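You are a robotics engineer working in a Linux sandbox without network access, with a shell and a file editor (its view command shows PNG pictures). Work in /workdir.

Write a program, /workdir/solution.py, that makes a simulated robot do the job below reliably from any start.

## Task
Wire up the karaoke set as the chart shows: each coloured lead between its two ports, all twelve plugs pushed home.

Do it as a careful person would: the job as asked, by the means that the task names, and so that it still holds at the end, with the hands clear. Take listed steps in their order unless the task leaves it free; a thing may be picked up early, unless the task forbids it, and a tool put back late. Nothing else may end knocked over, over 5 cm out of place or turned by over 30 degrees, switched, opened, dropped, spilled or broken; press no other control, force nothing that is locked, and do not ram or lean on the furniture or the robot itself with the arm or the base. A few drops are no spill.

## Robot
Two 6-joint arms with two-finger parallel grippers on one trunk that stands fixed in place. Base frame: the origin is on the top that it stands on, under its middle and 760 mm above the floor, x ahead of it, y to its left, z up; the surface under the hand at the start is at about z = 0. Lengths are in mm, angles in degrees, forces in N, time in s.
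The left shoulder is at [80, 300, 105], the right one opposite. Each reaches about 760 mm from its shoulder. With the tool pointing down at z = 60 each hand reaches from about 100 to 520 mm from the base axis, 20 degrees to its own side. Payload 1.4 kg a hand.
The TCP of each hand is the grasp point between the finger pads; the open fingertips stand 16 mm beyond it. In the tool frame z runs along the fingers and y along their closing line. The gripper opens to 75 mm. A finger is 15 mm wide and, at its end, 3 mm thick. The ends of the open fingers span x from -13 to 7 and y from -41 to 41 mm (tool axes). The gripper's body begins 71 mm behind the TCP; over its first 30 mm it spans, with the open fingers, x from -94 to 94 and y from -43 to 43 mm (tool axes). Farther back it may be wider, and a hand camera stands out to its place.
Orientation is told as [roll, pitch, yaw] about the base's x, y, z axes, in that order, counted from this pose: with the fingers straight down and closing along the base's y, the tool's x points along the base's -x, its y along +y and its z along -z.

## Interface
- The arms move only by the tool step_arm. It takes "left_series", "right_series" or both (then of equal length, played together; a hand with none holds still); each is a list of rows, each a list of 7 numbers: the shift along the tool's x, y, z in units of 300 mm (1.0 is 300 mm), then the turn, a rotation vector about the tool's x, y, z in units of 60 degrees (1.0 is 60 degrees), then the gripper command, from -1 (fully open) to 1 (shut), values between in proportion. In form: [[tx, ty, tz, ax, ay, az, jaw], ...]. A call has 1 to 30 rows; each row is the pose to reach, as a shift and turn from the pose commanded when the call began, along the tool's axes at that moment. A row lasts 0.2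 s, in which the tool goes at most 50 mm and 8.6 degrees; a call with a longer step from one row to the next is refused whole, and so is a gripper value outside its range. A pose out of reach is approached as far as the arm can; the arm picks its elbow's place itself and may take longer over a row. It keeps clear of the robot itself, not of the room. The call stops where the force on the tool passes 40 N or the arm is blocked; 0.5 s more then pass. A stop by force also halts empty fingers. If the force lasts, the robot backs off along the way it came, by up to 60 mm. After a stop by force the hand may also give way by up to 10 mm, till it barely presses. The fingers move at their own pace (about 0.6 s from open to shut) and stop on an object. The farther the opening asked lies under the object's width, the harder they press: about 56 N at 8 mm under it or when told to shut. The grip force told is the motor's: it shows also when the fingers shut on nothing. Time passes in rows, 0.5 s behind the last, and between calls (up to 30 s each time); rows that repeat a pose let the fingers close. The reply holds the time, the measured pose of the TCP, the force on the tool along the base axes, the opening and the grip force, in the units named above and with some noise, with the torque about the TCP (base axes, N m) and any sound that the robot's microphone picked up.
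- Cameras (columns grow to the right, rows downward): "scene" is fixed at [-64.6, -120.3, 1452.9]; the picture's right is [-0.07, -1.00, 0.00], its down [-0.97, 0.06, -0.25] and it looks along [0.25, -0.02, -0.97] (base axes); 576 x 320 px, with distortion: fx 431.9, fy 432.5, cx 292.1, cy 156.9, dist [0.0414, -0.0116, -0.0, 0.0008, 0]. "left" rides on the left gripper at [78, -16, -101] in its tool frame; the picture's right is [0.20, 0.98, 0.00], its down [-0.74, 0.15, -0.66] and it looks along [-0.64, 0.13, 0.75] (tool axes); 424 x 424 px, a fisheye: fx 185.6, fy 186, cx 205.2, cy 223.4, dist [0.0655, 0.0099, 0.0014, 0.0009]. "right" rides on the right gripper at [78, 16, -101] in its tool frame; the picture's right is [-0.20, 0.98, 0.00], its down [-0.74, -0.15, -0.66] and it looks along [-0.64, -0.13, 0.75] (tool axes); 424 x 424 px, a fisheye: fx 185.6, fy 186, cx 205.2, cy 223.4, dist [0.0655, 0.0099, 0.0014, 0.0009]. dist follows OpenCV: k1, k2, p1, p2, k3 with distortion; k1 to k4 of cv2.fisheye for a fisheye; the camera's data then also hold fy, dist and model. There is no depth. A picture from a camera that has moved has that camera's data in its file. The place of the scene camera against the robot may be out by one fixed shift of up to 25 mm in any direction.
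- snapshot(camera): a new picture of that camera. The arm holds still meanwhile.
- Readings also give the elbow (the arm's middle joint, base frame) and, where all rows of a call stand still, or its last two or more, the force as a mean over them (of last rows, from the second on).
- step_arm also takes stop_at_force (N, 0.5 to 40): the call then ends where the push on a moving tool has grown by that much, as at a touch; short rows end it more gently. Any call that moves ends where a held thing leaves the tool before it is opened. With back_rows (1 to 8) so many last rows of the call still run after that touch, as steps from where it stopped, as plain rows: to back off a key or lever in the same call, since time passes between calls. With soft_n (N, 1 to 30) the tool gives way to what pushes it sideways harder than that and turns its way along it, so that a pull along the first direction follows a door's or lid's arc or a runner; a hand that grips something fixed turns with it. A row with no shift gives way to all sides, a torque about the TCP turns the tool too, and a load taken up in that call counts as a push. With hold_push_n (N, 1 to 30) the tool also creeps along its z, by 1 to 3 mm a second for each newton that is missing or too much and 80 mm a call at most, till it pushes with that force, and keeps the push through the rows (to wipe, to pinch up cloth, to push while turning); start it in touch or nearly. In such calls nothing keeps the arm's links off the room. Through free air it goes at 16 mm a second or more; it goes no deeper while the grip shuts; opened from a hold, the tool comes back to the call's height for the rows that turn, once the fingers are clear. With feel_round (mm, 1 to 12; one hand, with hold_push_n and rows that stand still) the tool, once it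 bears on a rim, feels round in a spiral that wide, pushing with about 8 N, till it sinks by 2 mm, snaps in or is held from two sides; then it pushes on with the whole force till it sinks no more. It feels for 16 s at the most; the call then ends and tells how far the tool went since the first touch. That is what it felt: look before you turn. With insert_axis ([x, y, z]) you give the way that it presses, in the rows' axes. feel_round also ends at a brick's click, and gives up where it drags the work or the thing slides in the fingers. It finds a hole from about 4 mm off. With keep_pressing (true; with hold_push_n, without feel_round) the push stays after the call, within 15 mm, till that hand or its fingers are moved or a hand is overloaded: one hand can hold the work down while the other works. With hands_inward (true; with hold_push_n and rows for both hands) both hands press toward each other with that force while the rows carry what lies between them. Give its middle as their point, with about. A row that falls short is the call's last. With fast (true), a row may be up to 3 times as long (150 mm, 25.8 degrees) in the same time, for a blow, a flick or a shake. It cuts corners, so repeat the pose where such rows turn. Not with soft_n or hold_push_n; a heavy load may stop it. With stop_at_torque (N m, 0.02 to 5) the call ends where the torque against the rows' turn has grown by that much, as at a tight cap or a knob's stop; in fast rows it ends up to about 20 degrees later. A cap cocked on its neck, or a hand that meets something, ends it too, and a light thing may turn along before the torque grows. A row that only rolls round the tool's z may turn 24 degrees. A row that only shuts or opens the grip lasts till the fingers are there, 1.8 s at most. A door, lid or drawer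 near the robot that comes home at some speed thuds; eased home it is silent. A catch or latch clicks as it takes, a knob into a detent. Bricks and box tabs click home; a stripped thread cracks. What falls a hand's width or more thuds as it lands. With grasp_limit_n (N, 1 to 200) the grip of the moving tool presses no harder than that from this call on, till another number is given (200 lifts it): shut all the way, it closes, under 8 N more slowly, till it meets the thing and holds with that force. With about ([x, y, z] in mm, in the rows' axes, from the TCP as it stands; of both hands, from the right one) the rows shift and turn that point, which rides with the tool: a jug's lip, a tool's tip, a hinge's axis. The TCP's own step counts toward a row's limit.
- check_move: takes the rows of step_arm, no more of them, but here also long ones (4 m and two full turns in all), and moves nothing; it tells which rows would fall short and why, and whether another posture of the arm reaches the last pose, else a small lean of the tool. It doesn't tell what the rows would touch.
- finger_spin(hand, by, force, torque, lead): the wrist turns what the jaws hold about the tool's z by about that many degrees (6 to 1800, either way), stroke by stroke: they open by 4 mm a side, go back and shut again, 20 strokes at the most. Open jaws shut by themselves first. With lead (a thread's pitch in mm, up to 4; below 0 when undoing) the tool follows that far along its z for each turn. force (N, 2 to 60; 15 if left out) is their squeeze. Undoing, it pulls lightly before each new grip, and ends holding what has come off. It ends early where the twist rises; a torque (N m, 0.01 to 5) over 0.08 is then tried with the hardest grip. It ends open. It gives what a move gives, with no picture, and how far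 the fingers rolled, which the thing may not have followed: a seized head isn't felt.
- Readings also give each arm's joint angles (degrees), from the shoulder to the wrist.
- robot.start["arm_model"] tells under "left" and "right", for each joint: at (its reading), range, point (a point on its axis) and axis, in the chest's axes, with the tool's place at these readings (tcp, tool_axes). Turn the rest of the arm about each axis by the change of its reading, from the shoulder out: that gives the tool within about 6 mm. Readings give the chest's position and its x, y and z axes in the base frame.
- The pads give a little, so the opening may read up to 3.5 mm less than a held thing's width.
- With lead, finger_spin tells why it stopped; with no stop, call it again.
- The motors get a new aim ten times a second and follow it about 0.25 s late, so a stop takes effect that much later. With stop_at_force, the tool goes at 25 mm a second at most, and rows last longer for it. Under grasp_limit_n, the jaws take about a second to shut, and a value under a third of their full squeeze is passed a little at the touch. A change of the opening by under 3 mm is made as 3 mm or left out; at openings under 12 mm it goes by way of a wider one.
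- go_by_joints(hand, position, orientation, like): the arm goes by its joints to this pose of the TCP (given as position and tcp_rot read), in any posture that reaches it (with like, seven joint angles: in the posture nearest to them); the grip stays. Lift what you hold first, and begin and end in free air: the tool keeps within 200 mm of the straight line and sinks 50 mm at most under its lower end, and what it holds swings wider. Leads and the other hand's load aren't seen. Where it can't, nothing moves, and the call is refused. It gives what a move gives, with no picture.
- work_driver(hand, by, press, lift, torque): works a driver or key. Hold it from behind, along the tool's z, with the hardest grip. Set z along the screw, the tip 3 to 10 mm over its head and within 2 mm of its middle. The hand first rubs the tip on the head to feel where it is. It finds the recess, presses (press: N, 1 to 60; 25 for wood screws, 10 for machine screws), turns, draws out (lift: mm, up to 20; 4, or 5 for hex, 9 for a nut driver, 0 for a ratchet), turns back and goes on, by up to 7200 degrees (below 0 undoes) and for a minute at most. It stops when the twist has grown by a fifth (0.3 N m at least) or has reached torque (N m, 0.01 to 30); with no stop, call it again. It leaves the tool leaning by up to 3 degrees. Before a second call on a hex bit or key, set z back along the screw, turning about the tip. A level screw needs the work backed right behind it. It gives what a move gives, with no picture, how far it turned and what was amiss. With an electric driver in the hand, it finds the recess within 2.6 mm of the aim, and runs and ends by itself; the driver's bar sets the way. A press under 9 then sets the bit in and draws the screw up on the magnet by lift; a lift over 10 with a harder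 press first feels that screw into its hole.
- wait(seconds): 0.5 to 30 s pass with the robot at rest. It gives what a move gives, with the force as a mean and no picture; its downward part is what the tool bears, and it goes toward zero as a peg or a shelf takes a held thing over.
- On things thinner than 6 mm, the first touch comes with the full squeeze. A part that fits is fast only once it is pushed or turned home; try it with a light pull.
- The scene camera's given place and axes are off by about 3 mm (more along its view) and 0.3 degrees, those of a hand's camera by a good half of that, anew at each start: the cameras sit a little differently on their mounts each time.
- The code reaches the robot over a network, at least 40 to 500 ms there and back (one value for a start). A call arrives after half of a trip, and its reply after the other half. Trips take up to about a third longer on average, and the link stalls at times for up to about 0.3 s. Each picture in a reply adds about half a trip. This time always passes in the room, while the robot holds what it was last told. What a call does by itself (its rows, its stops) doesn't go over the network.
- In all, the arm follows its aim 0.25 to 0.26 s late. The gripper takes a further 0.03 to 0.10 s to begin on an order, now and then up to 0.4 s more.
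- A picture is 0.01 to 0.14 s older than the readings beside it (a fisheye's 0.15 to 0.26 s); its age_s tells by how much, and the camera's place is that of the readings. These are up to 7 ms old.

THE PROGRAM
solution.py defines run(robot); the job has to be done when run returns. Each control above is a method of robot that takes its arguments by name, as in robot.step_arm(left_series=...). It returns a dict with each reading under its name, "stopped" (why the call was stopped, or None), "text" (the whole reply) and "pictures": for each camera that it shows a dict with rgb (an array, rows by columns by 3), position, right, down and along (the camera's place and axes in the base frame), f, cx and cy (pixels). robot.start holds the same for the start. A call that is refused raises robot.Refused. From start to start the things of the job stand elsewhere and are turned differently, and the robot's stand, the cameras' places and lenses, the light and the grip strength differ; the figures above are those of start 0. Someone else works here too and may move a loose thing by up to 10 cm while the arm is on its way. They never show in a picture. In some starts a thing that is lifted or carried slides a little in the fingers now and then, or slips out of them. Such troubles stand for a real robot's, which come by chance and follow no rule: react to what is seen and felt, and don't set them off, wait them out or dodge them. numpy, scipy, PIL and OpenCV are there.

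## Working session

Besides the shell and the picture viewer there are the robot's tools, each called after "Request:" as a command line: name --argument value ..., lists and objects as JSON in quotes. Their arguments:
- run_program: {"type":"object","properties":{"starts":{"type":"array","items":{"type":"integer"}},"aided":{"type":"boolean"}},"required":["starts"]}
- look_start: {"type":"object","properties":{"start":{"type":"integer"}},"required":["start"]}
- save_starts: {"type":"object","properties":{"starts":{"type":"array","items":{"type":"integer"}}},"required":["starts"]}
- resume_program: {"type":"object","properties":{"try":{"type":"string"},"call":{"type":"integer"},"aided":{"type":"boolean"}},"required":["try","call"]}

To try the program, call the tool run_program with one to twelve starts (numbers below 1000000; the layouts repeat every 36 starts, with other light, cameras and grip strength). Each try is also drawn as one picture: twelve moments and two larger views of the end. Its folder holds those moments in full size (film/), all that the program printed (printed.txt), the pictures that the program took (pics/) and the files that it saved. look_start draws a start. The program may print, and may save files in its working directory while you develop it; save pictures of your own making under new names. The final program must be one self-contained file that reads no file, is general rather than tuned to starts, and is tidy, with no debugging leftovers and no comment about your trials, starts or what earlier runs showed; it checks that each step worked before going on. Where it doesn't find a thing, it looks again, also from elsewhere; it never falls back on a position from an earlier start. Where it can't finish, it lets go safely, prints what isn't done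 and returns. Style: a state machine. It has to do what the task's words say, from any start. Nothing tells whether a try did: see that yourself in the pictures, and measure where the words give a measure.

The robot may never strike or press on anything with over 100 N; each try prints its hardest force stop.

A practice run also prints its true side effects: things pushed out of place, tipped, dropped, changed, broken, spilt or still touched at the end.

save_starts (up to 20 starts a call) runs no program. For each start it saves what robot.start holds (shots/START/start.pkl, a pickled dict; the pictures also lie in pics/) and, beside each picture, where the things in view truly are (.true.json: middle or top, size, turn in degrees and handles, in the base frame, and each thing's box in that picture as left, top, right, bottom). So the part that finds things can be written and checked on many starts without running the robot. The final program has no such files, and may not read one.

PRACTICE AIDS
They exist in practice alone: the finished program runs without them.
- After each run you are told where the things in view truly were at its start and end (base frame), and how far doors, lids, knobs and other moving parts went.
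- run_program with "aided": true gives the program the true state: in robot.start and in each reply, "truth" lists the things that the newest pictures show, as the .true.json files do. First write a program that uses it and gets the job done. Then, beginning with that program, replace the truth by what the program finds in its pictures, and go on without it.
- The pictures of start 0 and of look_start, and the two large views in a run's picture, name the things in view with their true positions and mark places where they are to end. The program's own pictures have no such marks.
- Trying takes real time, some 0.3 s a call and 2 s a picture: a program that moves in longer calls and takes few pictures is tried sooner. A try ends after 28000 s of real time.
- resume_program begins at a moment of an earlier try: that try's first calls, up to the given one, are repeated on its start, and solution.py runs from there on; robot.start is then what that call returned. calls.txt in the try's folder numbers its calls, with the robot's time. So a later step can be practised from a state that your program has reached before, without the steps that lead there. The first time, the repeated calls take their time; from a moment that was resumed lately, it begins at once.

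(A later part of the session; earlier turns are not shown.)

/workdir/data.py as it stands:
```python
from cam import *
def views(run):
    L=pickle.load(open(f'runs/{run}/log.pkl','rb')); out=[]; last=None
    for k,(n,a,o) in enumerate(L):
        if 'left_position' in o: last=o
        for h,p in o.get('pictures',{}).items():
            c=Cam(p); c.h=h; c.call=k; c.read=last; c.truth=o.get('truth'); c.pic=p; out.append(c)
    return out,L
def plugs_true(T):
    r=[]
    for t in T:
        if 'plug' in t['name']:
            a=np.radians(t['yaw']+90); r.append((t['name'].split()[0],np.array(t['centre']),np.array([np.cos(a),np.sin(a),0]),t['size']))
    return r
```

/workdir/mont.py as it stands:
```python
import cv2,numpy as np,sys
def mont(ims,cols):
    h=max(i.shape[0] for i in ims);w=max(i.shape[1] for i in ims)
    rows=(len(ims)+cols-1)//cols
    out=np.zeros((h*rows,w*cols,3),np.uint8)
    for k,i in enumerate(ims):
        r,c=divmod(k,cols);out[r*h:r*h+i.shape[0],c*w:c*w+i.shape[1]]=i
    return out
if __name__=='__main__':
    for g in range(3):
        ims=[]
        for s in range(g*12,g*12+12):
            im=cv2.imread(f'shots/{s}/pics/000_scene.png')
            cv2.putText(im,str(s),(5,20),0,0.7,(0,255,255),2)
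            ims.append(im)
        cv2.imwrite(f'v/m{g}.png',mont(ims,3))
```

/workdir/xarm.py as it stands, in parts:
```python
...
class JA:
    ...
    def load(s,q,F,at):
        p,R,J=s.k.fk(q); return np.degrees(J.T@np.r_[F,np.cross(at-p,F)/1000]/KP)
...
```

```bash
cd /workdir && cat t1.py t2.py p1.py mm.py zz.py; ls runs; ls runs/005_start9 runs/005_start9/pics; cat start0/pics/000_scene.json; ls shots/0 shots/0/pics
```

```text
from dv import *
V=loadviews('005_start18')[2:]
for v in V:
    bs={n:box18(n) for n in B18}
    for n,b in bs.items():
        if np.linalg.norm(b.pose[:3]-v.eye)>400: continue
        t=time.time(); p0=b.pose.copy(); ok=b.track(v,16,[box18(m) for m in B18 if m!=n])
        if ok: print(v.call,v.h[0],v.eye.round(),n,b.pose-p0,np.sqrt(np.diag(b.covariance)),'%.1f'%b.score,'%.2fs'%(time.time()-t))
        else: print(v.call,v.h[0],v.eye.round(),n,'--')
from dv import *
import sys
V=loadviews(sys.argv[1])
b=Box('MUSIC',[457.5,-425.2,32.7,-2,0,.4])
for v in V:
    if v.h!='right': continue
    b.covariance=b.covariance+np.diag([9,4,4,0,0,.5])
    ok=b.track(v,8)
    P=[p for p in plugs_true(v.truth) if p[0]=='red']; P=min(P,key=lambda p:np.linalg.norm(p[1]-v.tool_position)) if P else None
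    print(v.call,ok,b.pose,'port-tcp',b.port('R')-v.tool_position,'%.1f'%b.score,P[1] if P else '',v.read['right_finger_force'],v.tool_position)
import pickle,json,glob,numpy as np
for s in range(36):
    P={}
    for f in glob.glob(f'shots/{s}/pics/*.true.json'):
        for t in list(json.load(open(f)).values())[1]:
            if 'plug' in t['name']: P[(t['name'][0:2],*map(int,t['centre'][:2]))]=t['yaw']+90
    print(s,' '.join('%s(%d,%d,%d)%s'%(*k,a,'*' if abs(abs(k[2])-300)<115 and k[1]<285 else '') for k,a in sorted(P.items(),key=lambda k:-k[0][2])))
import sys,cv2,glob
from mont import mont
# mm.py out cols scale files...
out,cols,s=sys.argv[1],int(sys.argv[2]),float(sys.argv[3])
ims=[]
for f in sys.argv[4:]:
    im=cv2.imread(f)
    if 'scene' not in f and 'film' not in f: im=im[::-1,::-1]
    im=cv2.resize(im,None,fx=s,fy=s,interpolation=cv2.INTER_CUBIC)
    cv2.putText(im,f.split('/')[-1][:-4],(5,20),0,0.6,(0,255,255),1)
    ims.append(im)
cv2.imwrite(out,mont(ims,cols))
import sys,cv2,numpy as np
from mont import mont
# zz.py out cols scale half files... : crop around the finger tips, upright
out,cols,s,r=sys.argv[1],int(sys.argv[2]),float(sys.argv[3]),int(sys.argv[4])
ims=[]
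for f in sys.argv[5:]:
    im=cv2.imread(f); cx,cy=205,205
    im=im[cy-r:cy+r,cx-r:cx+r][::-1,::-1]
    im=cv2.resize(np.uint8(255*(im/255.)**.65),None,fx=s,fy=s,interpolation=cv2.INTER_CUBIC)
    cv2.putText(im,f.split('/')[-1][:-4],(5,20),0,0.6,(0,255,255),1)
    ims.append(im)
cv2.imwrite(out,mont(ims,cols))
002_start1
004_start0
005_start18
005_start25
005_start9
006_start18
007_start18
008_start18
009_start18
010_start18
011_start18
012_start18
013_start18
014_start18
015_start18
016_start18
017_start18
018_start18
019_start18
020_start18
021_start18
022_start18
023_start18
024_start18
025_start18
026_start18
027_start18
028_start18
runs/005_start9:
calls.txt
film
film.png
log.pkl
pics
printed.txt
solution.py

runs/005_start9/pics:
000_left.json
000_left.png
000_right.json
000_right.png
000_scene.json
000_scene.png
002_scene.json
002_scene.png
003_left.json
003_left.png
004_right.json
004_right.png
006_left.json
006_left.png
007_right.json
007_right.png
010_left.json
010_left.png
011_right.json
011_right.png
013_left.json
013_left.png
014_right.json
014_right.png
017_left.json
017_left.png
018_right.json
018_right.png
020_left.json
020_left.png
021_right.json
021_right.png
024_left.json
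024_left.png
025_right.json
025_right.png
027_left.json
027_left.png
028_right.json
028_right.png
031_left.json
031_left.png
032_right.json
032_right.png
034_left.json
034_left.png
035_right.json
035_right.png
038_left.json
038_left.png
039_right.json
039_right.png
041_left.json
041_left.png
042_right.json
042_right.png
045_left.json
045_left.png
046_right.json
046_right.png
048_left.json
048_left.png
049_right.json
049_right.png
052_left.json
052_left.png
053_right.json
053_right.png
055_left.json
055_left.png
056_right.json
056_right.png
059_left.json
059_left.png
060_right.json
060_right.png
061_scene.json
061_scene.png
{"position": [-64.6, -120.3, 1452.9], "right": [-0.0666, -0.9978, 0.0], "down": [-0.9661, 0.0645, -0.25], "along": [0.2494, -0.0166, -0.9683], "f": 431.9, "cx": 292.1, "cy": 156.9, "fy": 432.5, "dist": [0.0414, -0.0116, -0.0, 0.0008, 0], "model": "radial", "age_s": 0.07}shots/0:
pics
start.pkl

shots/0/pics:
000_left.json
000_left.png
000_left.true.json
000_right.json
000_right.png
000_right.true.json
000_scene.json
000_scene.png
000_scene.true.json
```

View /workdir/start0/pics/000_scene.png

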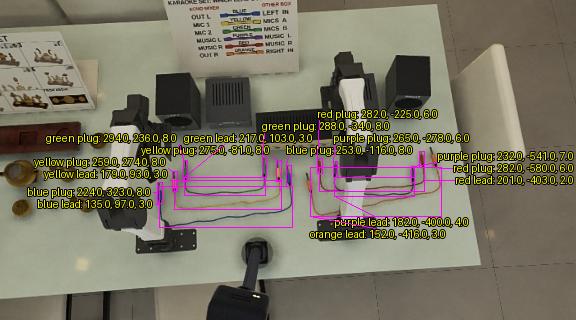

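View /workdir/runs/027_start18/film.png

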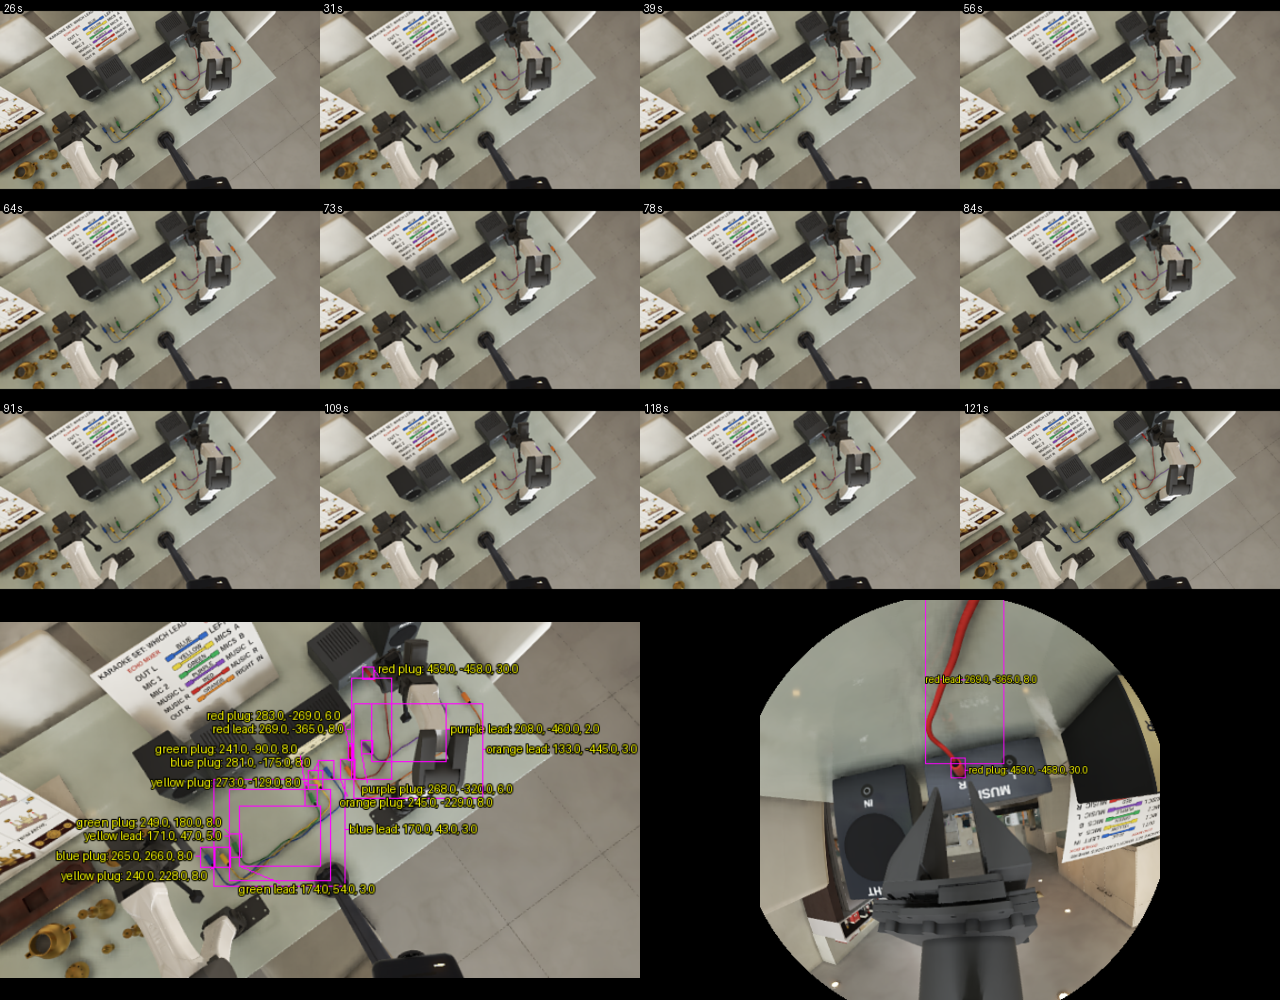

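```bash
cd /workdir && cat runs/005_start9/solution.py | tail -30; python3 mm.py v/a.png 4 0.95 runs/005_start9/pics/0{03,04,06,07,10,11,13,14,17,18,20,21}_*.png; python3 p1.py | head -40
```

```text
def both(x,pl,Rl,pr,Rr,mm=40,deg=7):
    a=[]
    for h,p,R in (('left',pl,Rl),('right',pr,Rr)):
        p0,Rn=x.pose(h); a.append((h,np.array(p)-p0,R@Rn.T))
    n=max(len(x.rows(h,dp,dR,mm,deg)) for h,dp,dR in a)
    return x.call('step_arm',**{h+'_series':x.rows(h,dp,dR,n=n,hold=1) for h,dp,dR in a})
def run(robot):
    x=X(robot)
    rng=np.random.default_rng(1)
    try:
        T=robot.start['truth']
        if isinstance(T,dict): T=T.get('things',T)
        print(str(T)[:300])
        g=[t['centre'][1] for t in T if t['name']=='blue plug']
        dy=min(g)+116
        both(x,[300,297,170],rpy(0,-20,0),[300,-297,170],rpy(0,-20,0))
        x.snap('scene'); x.snap('left'); x.snap('right')
        if dy<100:
            L=[(320,260,130,20,0),(320,260,70,30,0),(355,240,60,30,0),(355,240,110,35,0),(330,200,100,30,15),(330,280,100,30,-15),(300,160,150,15,0),(330,150,70,30,0),(340,90,60,30,0),(345,90,100,35,0),(330,130,90,35,-15),(320,70,90,30,15),(300,60,150,20,0),(280,280,60,20,0),(280,250,130,0,0),(290,200,220,30,0)]
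            R=[(300,-150,130,20,0),(300,-150,80,35,0),(290,-210,80,30,12),(295,-240,110,30,0),(280,-150,60,25,-10),(280,-100,120,20,0),(300,-380,130,20,0),(345,-400,70,30,0),(350,-400,100,35,-10),(330,-440,100,35,15),(330,-500,100,30,-15),(360,-560,60,30,0),(355,-560,110,35,0),(330,-590,100,30,15),(280,-560,130,0,0),(290,-400,220,30,0)]
        else:
            R=[(320,-260,130,20,0),(320,-260,70,30,0),(355,-240,60,30,0),(355,-240,110,35,0),(330,-200,100,30,-15),(330,-280,100,30,15),(300,-160,150,15,0),(330,-150,70,30,0),(340,-90,60,30,0),(345,-90,100,35,0),(330,-130,90,35,15),(320,-70,90,30,-15),(300,-60,150,20,0),(280,-280,60,20,0),(280,-250,130,0,0),(290,-200,220,30,0)]
            L=[(300,150,130,20,0),(300,150,80,35,0),(290,210,80,30,-12),(295,240,110,30,0),(280,150,60,25,10),(280,100,120,20,0),(300,380,130,20,0),(345,400,70,30,0),(350,400,100,35,10),(330,440,100,35,-15),(330,500,100,30,15),(360,560,60,30,0),(355,560,110,35,0),(330,590,100,30,-15),(280,560,130,0,0),(290,400,220,30,0)]
            dy-=305
        for l,r in zip(L,R):
            o=both(x,[l[0],l[1]+dy,l[2]],rpy(0,-l[3],l[4]),[r[0],r[1]+dy,r[2]],rpy(0,-r[3],r[4]))
            print(o['left_position'],o['left_tcp_rot'],o['right_position'],o['right_tcp_rot'],o['stopped'])
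            x.snap('left'); x.snap('right')
        x.snap('scene')
    finally: x.save()
0 bl(224,323,4)* ye(259,274,2)* gr(294,236,-1) gr(288,-34,-1) ye(275,-81,2) bl(253,-116,4) re(282,-225,0)* pu(265,-278,-10)* pu(232,-541,-7) re(282,-580,0)
1 bl(312,323,-3) ye(303,275,1) gr(287,237,0) gr(283,-34,-1) ye(296,-80,-1) bl(289,-116,-3) re(278,-224,-1)* pu(303,-270,-10) pu(257,-536,-10) re(271,-579,-1)
2 bl(302,320,-3) ye(281,276,-7)* gr(288,235,-9) gr(271,-21,1) ye(293,-71,0) bl(292,-121,-5) re(262,-222,2)* pu(261,-255,-2)* pu(240,-525,-4) re(263,-577,0)
3 bl(223,318,10)* ye(290,280,0) gr(248,246,0)* gr(253,-20,2) ye(290,-75,0) bl(299,-116,10) re(258,-241,-5)* pu(262,-271,-8)* pu(232,-537,-6) re(259,-595,-6)
4 bl(295,318,1) ye(303,280,-10) gr(252,235,-4)* gr(248,-29,0) ye(230,-67,-11) bl(298,-121,0) re(263,-224,0)* pu(266,-280,2)* pu(277,-550,2) re(263,-579,0)
5 bl(257,316,-3)* ye(308,279,-5) gr(290,240,0) gr(290,-30,0) ye(275,-75,-5) bl(238,-123,-2) re(247,-232,-5)* pu(225,-274,6)* pu(255,-542,6) re(216,-585,-5)
6 bl(296,332,-1) ye(309,286,-4) gr(282,248,-3)* gr(240,-13,-1) ye(286,-68,-4) bl(283,-108,-2) re(252,-226,-5)* pu(281,-271,-3)* pu(267,-540,-3) re(240,-566,3)
7 bl(323,630,-4) gr(370,589,-9) ye(279,583,-2) gr(326,322,-9) ye(292,236,-1) bl(259,193,-4)* re(282,75,0) pu(301,27,-21) pu(227,-236,-27)* re(282,-280,0)*
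8 bl(324,328,-3) ye(234,287,8)* gr(356,254,-18) gr(271,-3,-18) ye(309,-57,8) bl(288,-109,0) re(256,-216,3)* pu(278,-256,-1)* pu(275,-526,-1) re(280,-570,4)
9 bl(306,324,-6) ye(327,277,-7) gr(291,233,-5) gr(274,-28,-1) ye(286,-75,-6) bl(262,-114,-6) re(256,-220,0)* pu(298,-275,-6) pu(271,-544,-6) re(255,-575,0)
10 bl(290,322,-2) ye(300,274,-2) gr(296,239,-3) gr(282,-30,-3) ye(289,-81,-2) bl(272,-118,-2) re(249,-220,3)* pu(297,-267,-14) pu(234,-530,-14) re(267,-575,2)
11 bl(352,271,-4) ye(292,226,8) gr(276,150,-8) gr(288,-96,7) ye(301,-131,5) bl(294,-165,-5) re(276,-270,-2)* pu(258,-322,2)* pu(269,-592,2) re(266,-625,-2)
12 bl(246,326,-1)* ye(272,281,1)* gr(290,242,1) gr(295,-28,1) ye(277,-74,1) bl(236,-113,-1) re(234,-235,0)* pu(255,-269,6)* pu(282,-537,6) re(235,-590,0)
13 bl(251,324,-1)* ye(290,282,-3) gr(316,244,-4) gr(299,-26,-4) ye(273,-73,-3) bl(243,-116,-1) re(282,-225,-1)* pu(285,-257,-7) pu(286,-501,12) re(281,-580,-2)
14 bl(278,327,-3)* ye(302,282,-3) gr(329,234,-12) gr(275,-30,-12) ye(282,-72,-3) bl(253,-113,-3) re(264,-231,3)* pu(247,-270,-1)* pu(243,-535,2) re(250,-584,4)
15 bl(286,323,-7) ye(216,279,2)* gr(323,274,-5) gr(301,5,-5) ye(243,-75,2) bl(232,-114,-7) re(225,-240,-2)* pu(259,-280,3)* pu(273,-550,3) re(271,-585,4)
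16 bl(298,634,0) ye(245,585,-6) gr(294,535,2) gr(302,265,2) ye(249,231,-5)* bl(299,194,0) pu(286,158,-12) re(295,71,-8) pu(230,-105,-12) re(248,-281,-8)*
17 bl(316,628,-5) ye(256,582,0) gr(295,539,2) gr(305,269,2) ye(297,230,2) bl(270,191,-6)* re(300,79,-7) pu(290,38,-8) pu(257,-233,-12)* re(269,-274,-9)*
18 bl(265,266,1)* ye(240,228,4)* gr(249,180,-8) gr(241,-90,-8) ye(273,-129,0) bl(281,-175,0) re(282,-275,0)* pu(268,-320,4)* pu(275,-593,3) re(282,-630,0)
19 bl(331,619,-4) ye(288,573,-6) gr(329,540,-12) gr(272,276,-12)* ye(288,227,-1) bl(294,180,-8) re(282,75,1) pu(268,20,1) pu(273,-250,-1)* re(282,-280,-2)*
20 bl(259,269,0)* ye(314,223,-4) gr(314,187,-3) gr(302,-82,-3) ye(291,-131,-4) bl(261,-171,0) re(253,-202,-3)* pu(252,-330,-6)* re(248,-552,-4) pu(232,-598,-5)
21 bl(271,325,-4)* ye(290,280,0) gr(294,247,3) gr(306,-23,3) ye(290,-75,0) bl(242,-114,-4) re(260,-220,2)* pu(266,-260,7)* pu(233,-527,8) re(269,-574,0)
22 bl(291,332,1) ye(240,282,5)* gr(333,238,-9) gr(292,-29,-9) ye(275,-63,9) bl(298,-108,2) re(294,-221,-8) pu(280,-263,4)* pu(237,-527,6) re(246,-573,-8)
23 bl(290,333,-1) ye(285,280,1) gr(303,233,-11) gr(252,-27,-9) ye(299,-74,1) bl(284,-107,-1) re(242,-221,-4)* pu(245,-260,3)* pu(261,-530,3) re(216,-575,-4)
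24 bl(244,279,-3)* ye(269,232,3)* gr(308,180,-2) gr(300,-90,-2) ye(288,-123,3) bl(218,-160,-3) re(263,-278,-5)* pu(237,-310,5)* pu(253,-580,4) re(230,-630,-11)
25 bl(278,631,-1) ye(203,598,14) gr(342,589,-8) gr(305,321,-8) ye(275,236,6)* bl(272,192,-1)* re(292,85,-3) pu(280,36,-4) pu(262,-234,-4)* re(271,-269,-3)*
26 bl(258,327,5)* ye(260,290,-1)* gr(272,247,-4)* gr(256,-22,-3) ye(246,-62,-7) bl(300,-111,5) re(282,-225,0)* pu(290,-277,-17) pu(246,-523,-5) re(282,-580,0)
27 bl(302,315,-2) ye(329,278,-5) gr(272,228,-5)* gr(272,-31,1) ye(296,-76,-5) bl(281,-124,-3) re(282,-225,1)* pu(285,-280,-5) pu(277,-533,5) re(280,-580,-1)
28 bl(285,315,1) ye(289,281,-3) gr(258,246,-5)* gr(256,-24,-6) ye(267,-74,-3) bl(275,-125,-2) re(238,-219,1)* pu(253,-267,4)* pu(272,-536,4) re(251,-571,2)
29 bl(262,328,-4)* ye(275,285,-1)* gr(344,245,-12) gr(288,-19,-12) ye(271,-70,-1) bl(228,-111,-4) re(256,-220,0)* pu(254,-260,3)* pu(266,-530,3) re(258,-575,0)
30 bl(235,314,5)* ye(290,280,0) gr(280,246,2)* gr(288,-24,2) ye(290,-75,0) bl(276,-124,5) re(253,-225,-7)* pu(282,-270,0)* pu(282,-540,0) re(232,-573,-5)
31 bl(271,334,-1)* ye(289,289,-2) gr(278,247,3)* gr(290,-23,3) ye(278,-65,-2) bl(261,-106,-1) re(261,-221,0)* pu(257,-276,5)* pu(279,-545,5) re(259,-576,0)
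32 bl(264,312,2)* ye(224,273,5)* gr(288,237,0) gr(287,-33,0) ye(249,-81,5) bl(282,-127,1) re(282,-227,0)* pu(288,-256,-3) pu(272,-526,-3) re(282,-582,0)
33 bl(274,329,1)* ye(284,284,1)* gr(269,242,5)* gr(294,-27,6) ye(293,-71,1) bl(279,-111,1) re(269,-225,0)* pu(256,-259,2)* pu(265,-529,2) re(270,-580,0)
34 bl(267,322,-1)* ye(283,284,2)* gr(289,237,-1) gr(286,-33,-1) ye(293,-71,2) bl(256,-118,-1) re(224,-230,12)* pu(235,-263,-2)* pu(223,-527,3) re(279,-582,8)
35 bl(269,270,-7)* ye(278,230,-1)* gr(320,185,-9) gr(278,-82,-9) ye(273,-125,-1) bl(215,-166,-7) re(279,-259,-1)* pu(223,-314,13)* pu(259,-580,13) re(263,-613,-1)
```

View /workdir/v/a.png

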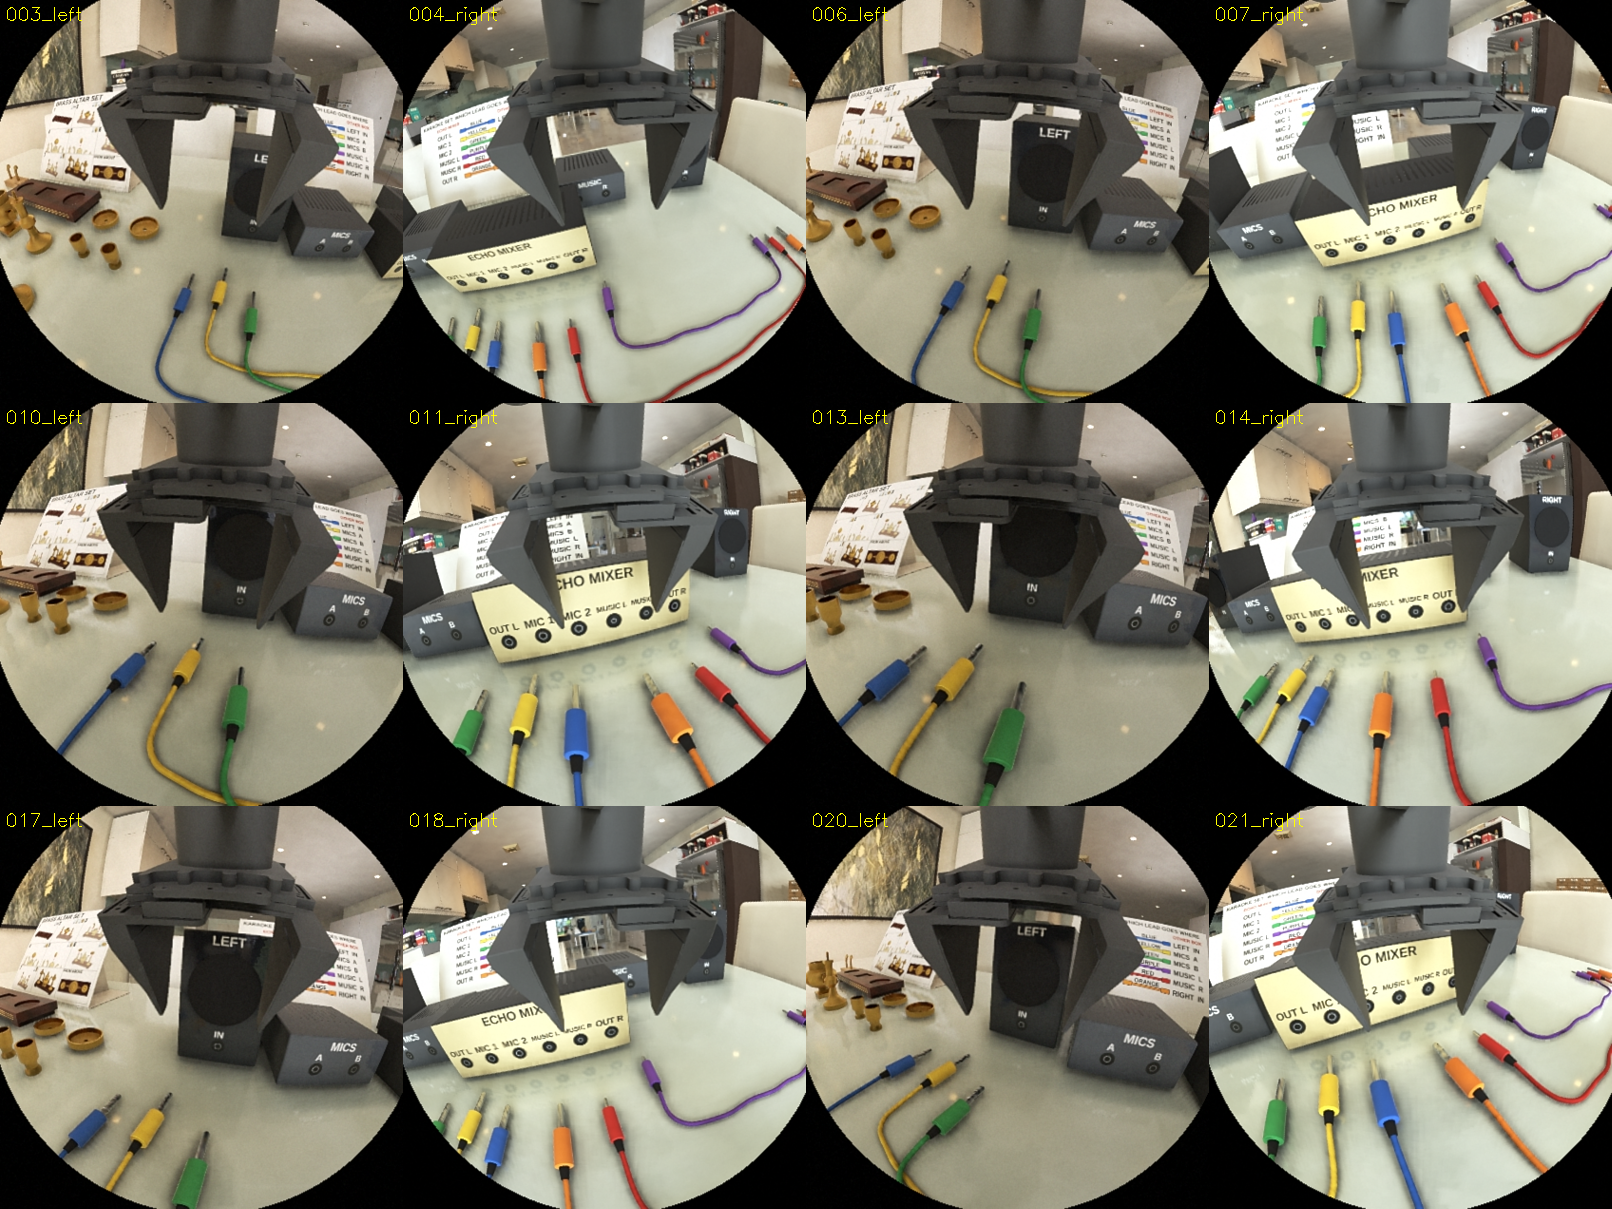

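```bash
cd /workdir && ls runs/022_start18/pics | grep png | tr '\n' ' '; cat runs/022_start18/printed.txt | cut -c1-150 | head -60; python3 zz.py v/a.png 4 5 40 $(ls runs/022_start18/pics/*right.png | awk 'NR%3==2' | head -12)
```

```text
000_left.png 000_right.png 000_scene.png 017_right.png 018_right.png 020_right.png 023_right.png 025_right.png 028_right.png 030_right.png 033_right.png 035_right.png 038_right.png 040_right.png 043_right.png 045_right.png 048_right.png 050_right.png 053_right.png 055_right.png 058_right.png 060_right.png 063_right.png 065_right.png 068_right.png 070_right.png 073_right.png 075_right.png 079_right.png 097_right.png 098_right.png 101_right.png 103_right.png 105_right.png 108_right.png 110_right.png 112_right.png 115_right.png 117_right.png 119_right.png 122_right.png 124_right.png 126_right.png 129_right.png 131_right.png 133_right.png 137_right.png ORANGE SPK
down [ 200.5 -668.4   20.9] [-3.5  0.7  8.4]
held 13.9
servo gap -1.6 side -0.4 up 6.2 box [-9.6  2.   5.5] -4.0 f [-1.1  1.1 -0.3] rot [0.2 0.1 0. ]  
servo gap 10.0 side -1.4 up 0.2 box [-3.8 -0.5  5.6] -4.2 f [ 0.9 -1.4 -0.1] rot [0.1 0.1 0.1]  
servo gap 4.6 side 0.2 up -0.9 box [-2.4 -1.7  5.4] -4.4 f [ 0.8 -0.8  0.2] rot [-0.3 -0.3 -0.1]  
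F1.0 gap -1.0 side -0.2 up -4.0 box [-0.1 -0.6  0.1] -4.5 f [ 0.   0.4 -0.6] rot [-0.6 -0.8  0.4]  
F1.0 gap -5.1 side -0.2 up -2.4 box [ 0.6 -0.9  0.3] -4.9 f [ 2.1 -1.7  0.1] rot [-0.2 -0.5  0.3]  
F1.0 gap -5.9 side -1.1 up -1.2 box [ 1.5 -0.6  0.5] -5.4 f [-0.2  0.4 -0.3] rot [0.2 0.2 0.1]  
F1.0 gap -7.9 side -0.7 up -0.7 box [ 2.1 -0.   0.2] -5.9 f [-1.9  1.1 -1.1] rot [-0.   0.2  0.2]  
F1.0 gap -11.1 side -0.8 up -1.0 box [ 1.9 -0.5  0.1] -6.6 f [-1.5  2.  -0.2] rot [-0.1  0.   0. ]  
F1.0 gap -13.0 side -0.4 up -0.8 box [ 1.7 -0.1  0. ] -7.1 f [ 0.9 -1.8  0.7] rot [0.1 0.3 0.1]  
F1.0 gap -13.4 side -0.2 up -0.9 box [ 2.2  1.  -0.1] -7.3 f [-0.5 -0.6  0.5] rot [ 0.2  0.2 -0.1]  
F2.5 gap -13.9 side -0.5 up -1.0 box [ 2.6  1.2 -0. ] -7.5 f [-2.4 -0.   1.4] rot [0.3 0.1 0.1]  
F4.0 gap -14.1 side -0.1 up -0.8 box [3.2 1.6 0. ] -7.5 f [-4.8  2.1 -0.4] rot [ 0.2  0.1 -0.1]  
F5.5 gap -14.9 side 0.0 up -0.4 box [3.5 1.7 0.3] -7.5 f [-4.5  0.4  0.8] rot [ 0.3  0.1 -0. ]  
F7.0 gap -15.3 side -0.4 up 0.2 box [4.2 1.7 0.7] -7.4 f [-7.3  0.9  0.4] rot [0.4 0.  0.2]  
F8.5 gap -18.7 side -0.7 up -0.1 box [4.8 1.6 0.9] -7.0 f [-8.7  3.4 -0.6] rot [-0.2 -0.3  0.3]  
F8.5 gap -20.0 side -0.4 up 0.6 box [5.9 1.7 0.9] -6.5 f [-8.7  0.9 -0.4] rot [ 0.  -0.1  0.2]  
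F8.5 gap -21.9 side -0.8 up 1.2 box [4.5 1.5 1. ] -7.2 f [-8.6  0.4  0.5] rot [0.3 0.3 0.2]  
F10.0 gap -22.6 side -0.7 up 0.9 box [5.1 1.8 1.1] -7.8 f [-9.9  2.6  0.8] rot [-0.  -0.   0.2]  
F11.5 gap -23.8 side -0.3 up 1.2 box [5.3 2.1 1.3] -8.0 f [-11.7   1.6   1.5] rot [-0.1  0.1  0.3]  
F13.0 gap -23.8 side -0.4 up 1.5 box [6.4 2.1 1.7] -8.0 f [-11.3   1.1   1.2] rot [0.1 0.1 0.3]  
F14.5 gap -27.0 side -0.3 up 0.9 box [7.1 2.3 1.7] -7.6 f [-11.8   1.5   0.3] rot [-0.1 -0.3  0.3]  
F14.5 gap -32.0 side -0.5 up 1.3 box [6.8 2.1 1.9] -7.6 f [-13.    2.2  -0.1] rot [-0.5 -0.2  0.4]  
F14.5 gap -32.9 side -0.7 up 1.3 box [14.4  2.4  2.3] -7.1 f [-11.9   3.   -2.3] rot [-0.2 -0.7  0.6] snap 
relaxed gap -33.2 side -0.2 up 1.3 box [10.7  0.2 -0.1] -7.5 f [-0.9  0.9 -1.2] rot [0.1 0.1 0.1]  
PURPLE MIXER
down [ 255.3 -593.7   20. ] [-1.4  0.9  4.8]
held 10.5
servo gap 9.1 side -0.6 up 0.3 box [ 0.4 -1.4 -0.3] 0.7 f [ 0.4  0.3 -1.2] rot [-0.1  0.1  0. ]  
servo gap 3.2 side 0.0 up -0.2 box [ 0.4 -1.1 -0.5] 0.8 f [-0.7 -0.5 -0.9] rot [ 0.1  0.1 -0. ]  
servo gap 3.2 side -0.2 up 0.0 box [ 0.2 -0.5 -0.3] 0.9 f [ 1.3  0.3 -0.1] rot [-0.1 -0.1  0. ]  
F1.0 gap -3.0 side -0.6 up -6.0 box [-0.1  0.  -0.2] 0.9 f [ 0.5 -0.3 -0.6] rot [ 0.2 -1.3 -0.3]  
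F1.0 gap -3.1 side -0.1 up -4.7 box [ 0.6 -0.3 -0. ] 0.8 f [-0.8 -0.6 -0.5] rot [-0.3  0.2 -0.1]  
F2.5 gap -2.9 side 0.6 up -3.5 box [ 1.1 -1.5  0.3] 0.6 f [-0.9  0.9  0.5] rot [-0.1  0.3 -0.1]  
F4.0 gap -3.0 side 0.4 up -3.3 box [ 1.5 -2.1  0.5] 0.4 f [-3.6  0.1  1.4] rot [-0.1  0.2 -0.1]  
F5.5 gap -3.3 side 0.3 up -3.2 box [ 2.  -2.2  0.7] 0.4 f [-6.   0.1  0.9] rot [0.1 0.1 0.3]  
F7.0 gap -5.0 side 0.6 up -0.4 box [ 2.  -2.1  0.9] 0.4 f [-3.3  1.6 -1.6] rot [0.3 0.2 0.1]  
F7.0 gap -10.0 side -0.1 up -0.2 box [ 2.  -2.3  0.9] 0.4 f [-2.5  0.7 -3.9] rot [ 0.5 -0.6 -0.1]  
F7.0 gap -11.6 side 0.3 up -0.3 box [ 2.  -2.3  0.7] 0.4 f [-7.3  0.  -0.5] rot [0.1 0.  0.1]  
F8.5 gap -12.0 side -0.1 up -0.2 box [ 2.4 -2.4  0.9] 0.4 f [-7.3  0.8  1. ] rot [ 0.1 -0.1  0.1]  
F10.0 gap -12.4 side 0.4 up 0.2 box [ 2.8 -2.5  1.1] 0.3 f [-11.8  -0.8   1.5] rot [-0.1  0.1  0. ]  
F11.5 gap -13.8 side 0.0 up -0.1 box [ 3.2 -2.8  1.3] 0.3 f [-11.2  -0.1  -0. ] rot [ 0.2 -0.1  0. ]  
F11.5 gap -16.0 side 0.3 up 0.1 box [ 3.  -2.7  1.4] 0.3 f [-10.3   0.1   0.2] rot [ 0.2 -0.2  0. ] snap 
relaxed gap -16.1 side -0.1 up 0.1 box [ 0.3 -0.8 -0.4] 0.8 f [-0.1 -0.6 -1.3] rot [0.8 0.2 0.4]  
GREEN MICS
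Traceback (most recent call last):
  File "solution.py", line 619, in run
    print('GREEN MICS'); L.move(([280,200,140],tool_axes(20,0))); xpick(r,L,'green',(249,180),-8,38); xinsert(r,L,'green',B('MICS'),'B',38,down=1,dF=1
                                                                  ~~~~~^^^^^^^^^^^^^^^^^^^^^^^^^^^^^
  File "solution.py", line 578, in xpick
    arm.move((g+70*UP,R)); arm.move((g+12*UP,R),exact=True)
                           ~~~~~~~~^^^^^^^^^^^^^^^^^^^^^^^^
  File "solution.py", line 536, in move
    self.follow(aims[1:] + [aims[-1] + wiggle for wiggle in (WIGGLE if exact else WIGGLE[-2:])])
```

View /workdir/v/a.png

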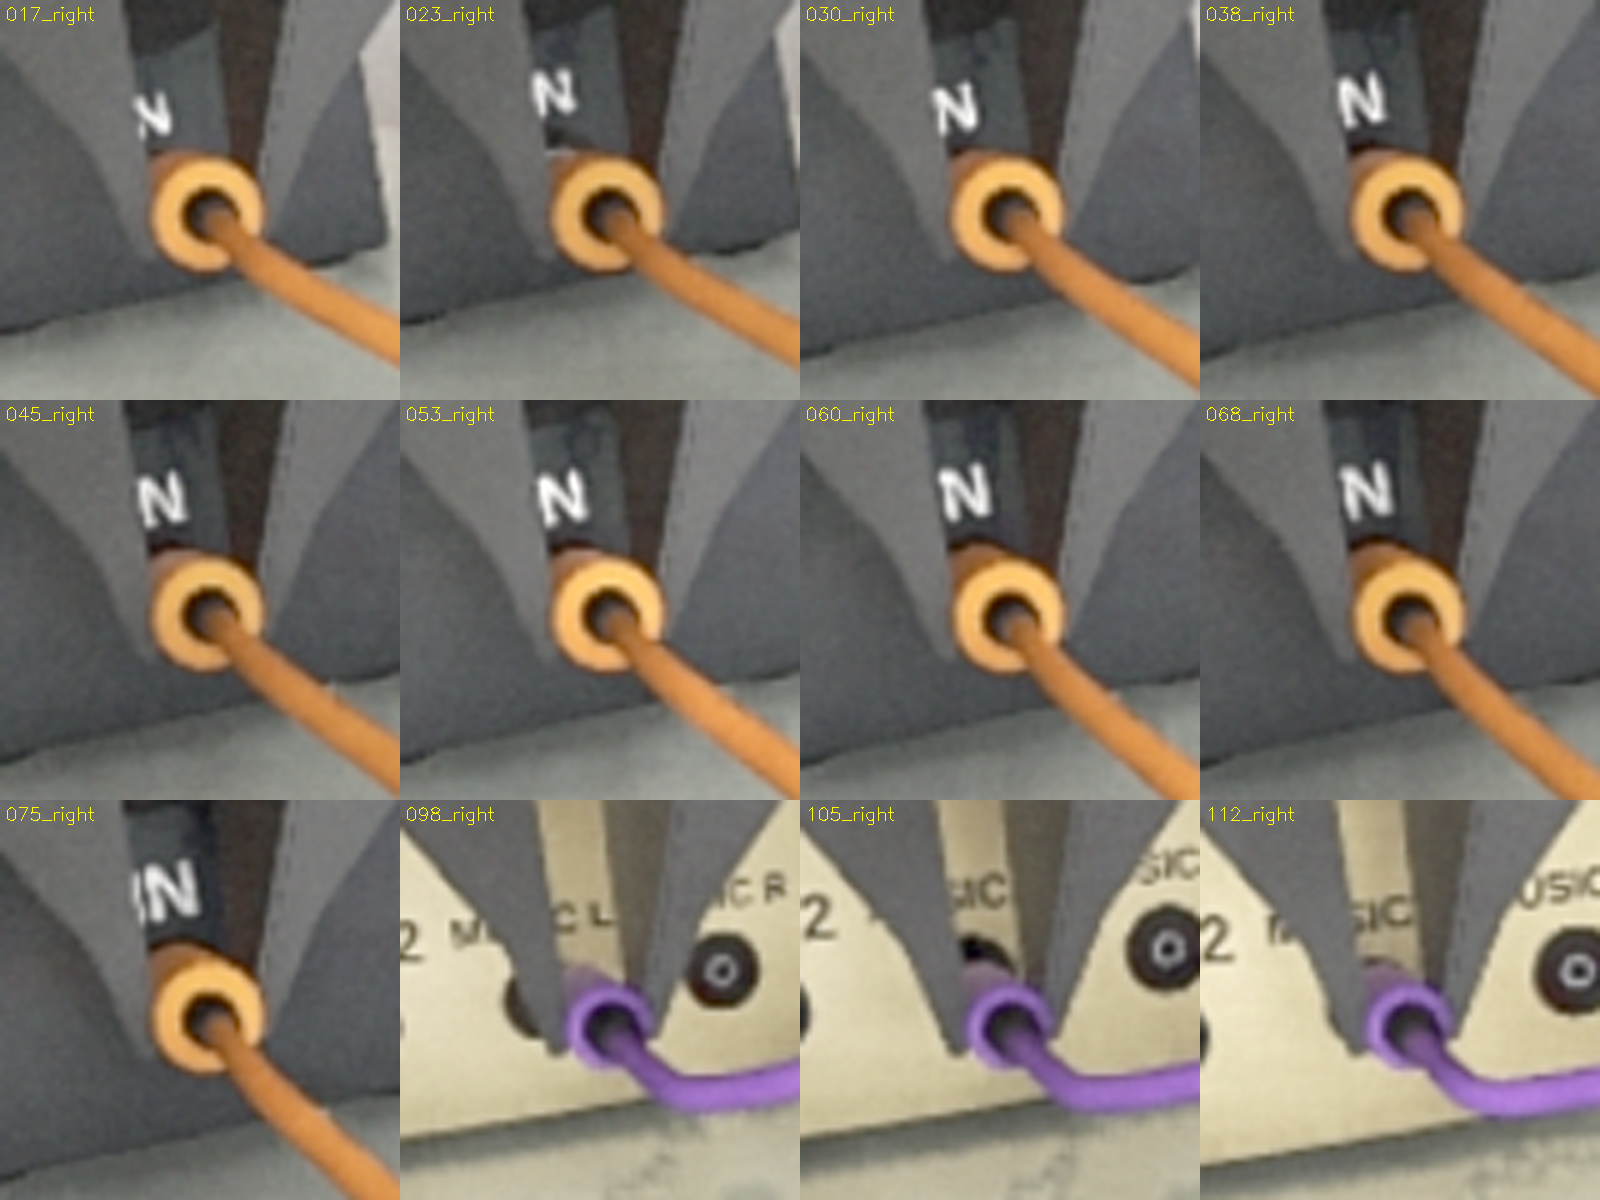

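```bash
cd /workdir && cat runs/028_start18/printed.txt | cut -c1-330; cat gm.py | head -60; python3 -c "
import json,glob
for s in (0,7):
  S={}
  for f in glob.glob(f'shots/{s}/pics/*.true.json'):
    for t in list(json.load(open(f)).values())[1]: S[t['name']]=t
  for n,t in S.items():
    if 'plug' not in n: print(s,{k:v for k,v in t.items() if k!='box'})
"
```

```text
             200  100    0 -100 -150 -200 -230 -260 -300 -340 -370 -400 -450 -500 -600 -700
row 1, 2, 3, 17, 18, 19, 20, 21, 22, 23, 24, 25, 26, 27, 28, 29, 30 (row 1: the arm can't take that pose from this posture; short by 12.0 mm and 0.0 degrees; no clear posture reaches the last pose from here)
row 30 (row 30: the arm would meet the robot's body; short by 11.0 mm and 0.0 degrees; no clear posture reaches the last pose from here; it does with the tool turned by [0.0, 15.0, 0.0] degrees about the base axes)
row 17, 18, 19, 20, 21, 22, 23, 24, 25, 26, 27, 28, 29, 30 (row 17: the arm would meet the robot's body; short by 12.0 mm and 0.0 degrees; no clear posture reaches the last pose from here)
 45  20   0    X   ok  210  120  150  240  260  260  250  250  260  250  150   ok   ok   ok
 45  40   0    X   ok  210  120  120  230  260  260  270  270  260  250  120   ok   ok   ok
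 45  90   0    X   ok  180   ok   ok  150  160  260  280  280  270  150   ok   ok   ok   ok
 38  20   0    X   ok  200   ok  140  230  250  250  260  260  250  250  140   ok   ok   ok
 38  40   0    X   ok  180   ok  120  160  170  250  270  270  260  150   ok   ok   ok   ok
 38  27   0    X   ok  200   ok  130  230  250  250  270  270  250  250  130   ok   ok   ok
 30  20   0    X   ok  180   ok  130  210  230  250  270  260  250  230  130   ok   ok   ok
 15  20   0    X   ok  150   ok  120  140  150  220  260  250  240  140   ok   ok   ok   ok
row 19, 20, 21, 22, 23, 24, 25, 26, 27, 28, 29, 30 (row 19: the arm would meet the robot's body; short by 4.0 mm and 0.0 degrees; no clear posture reaches the last pose from here)
  0  20   0    X    X   ok   ok   ok  120  130  180  230  220  210  120   ok   ok   ok    X
 30 130   0    X    X  140   ok   ok  120  130  130  210  200  130   ok   ok   ok   ok    X
 45  20  30  180  180  170   ok  240  250  240  250  240  240  200  180  170  180  190  210
 45  20 -30    X  210  190  180  170  180  170  200  230  220  230  230  230  200   ok   ok
 45  20  60  170  160  120  200  200  210  200  210  190  200  220  250  290  330    X    X
  0  20  60    X    X   ok   ok   ok  190  200  180  180  180  170  160  130  140  200  260
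  0  20 -60    X  260  200  140  130  160  170  190  180  160  160  160  130   ok   ok    X
-15  20   0    X    X    X   ok   ok   ok   ok  140  200  190  180   ok   ok   ok    X    X
from data import *
# static mask of the open gripper, from pictures that share it
ims=[]
for h in ('left','right'):
    st=[]
    for run in ('005_start18','005_start9','005_start25'):
        V,L=views(run); st+=[v.rgb.astype(np.float32).mean(2)/np.percentile(v.rgb[60:140,100:320],60) for v in V if v.h==h]
    for s in range(36):
        v=load(f'shots/{s}/pics/000_{h}'); st.append(v.rgb.astype(np.float32).mean(2)/np.percentile(v.rgb[60:140,100:320],60))
    st=np.array(st); hi=np.percentile(st,93,axis=0)
    m=(hi<0.62).astype(np.uint8); m=cv2.morphologyEx(m,cv2.MORPH_OPEN,np.ones((2,2)))
    np.save(f'open_{h}.npy',m)
    ims.append(np.uint8(np.clip(hi*200,0,255))); ims.append(np.uint8(np.clip(np.median(st,0)*400,0,255)))
cv2.imwrite('v/a.png',np.hstack(ims)[::-1,::-1])
0 {'name': 'blue lead', 'centre': [135.0, 97.0, 3.0], 'corners': [[117.0, 307.0, 2.0], [149.0, -116.0, 2.0], [219.0, -118.0, 7.0], [190.0, 321.0, 7.0]], 'top_z': 7.0}
0 {'name': 'yellow lead', 'centre': [179.0, 93.0, 3.0], 'corners': [[171.0, 261.0, 2.0], [190.0, -79.0, 2.0], [241.0, -83.0, 7.0], [225.0, 272.0, 7.0]], 'top_z': 7.0}
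0 {'name': 'green lead', 'centre': [217.0, 103.0, 3.0], 'corners': [[224.0, 230.0, 3.0], [218.0, -25.0, 3.0], [254.0, -33.0, 7.0], [260.0, 237.0, 7.0]], 'top_z': 8.0}
0 {'name': 'purple lead', 'centre': [182.0, -400.0, 4.0], 'corners': [[171.0, -527.0, 5.0], [207.0, -538.0, 7.0], [239.0, -274.0, 6.0], [198.0, -278.0, 4.0]], 'top_z': 8.0}
0 {'name': 'red lead', 'centre': [201.0, -403.0, 2.0], 'corners': [[201.0, -233.0, 2.0], [205.0, -574.0, 2.0], [256.0, -580.0, 6.0], [256.0, -225.0, 6.0]], 'top_z': 6.0}
0 {'name': 'orange lead', 'centre': [152.0, -416.0, 3.0], 'corners': [[116.0, -207.0, 2.0], [179.0, -625.0, 2.0], [253.0, -624.0, 7.0], [189.0, -189.0, 7.0]], 'top_z': 7.0}
7 {'name': 'blue lead', 'centre': [199.0, 419.0, 3.0], 'corners': [[158.0, 211.0, 2.0], [225.0, 196.0, 7.0], [289.0, 632.0, 7.0], [218.0, 631.0, 2.0]], 'top_z': 7.0}
7 {'name': 'yellow lead', 'centre': [191.0, 411.0, 3.0], 'corners': [[187.0, 575.0, 6.0], [204.0, 244.0, 2.0], [258.0, 236.0, 7.0], [245.0, 584.0, 9.0]], 'top_z': 9.0}
7 {'name': 'green lead', 'centre': [276.0, 468.0, 3.0], 'corners': [[259.0, 341.0, 3.0], [293.0, 328.0, 7.0], [337.0, 595.0, 7.0], [300.0, 593.0, 2.0]], 'top_z': 8.0}
7 {'name': 'purple lead', 'centre': [201.0, -79.0, 4.0], 'corners': [[173.0, -203.0, 4.0], [204.0, -224.0, 7.0], [277.0, 36.0, 6.0], [236.0, 40.0, 2.0]], 'top_z': 7.0}
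7 {'name': 'red lead', 'centre': [204.0, -102.0, 2.0], 'corners': [[201.0, 68.0, 2.0], [205.0, -274.0, 2.0], [256.0, -280.0, 6.0], [256.0, 75.0, 6.0]], 'top_z': 6.0}
7 {'name': 'orange lead', 'centre': [112.0, -124.0, 3.0], 'corners': [[68.0, 84.0, 2.0], [147.0, -331.0, 2.0], [221.0, -327.0, 7.0], [140.0, 105.0, 7.0]], 'top_z': 7.0}
```

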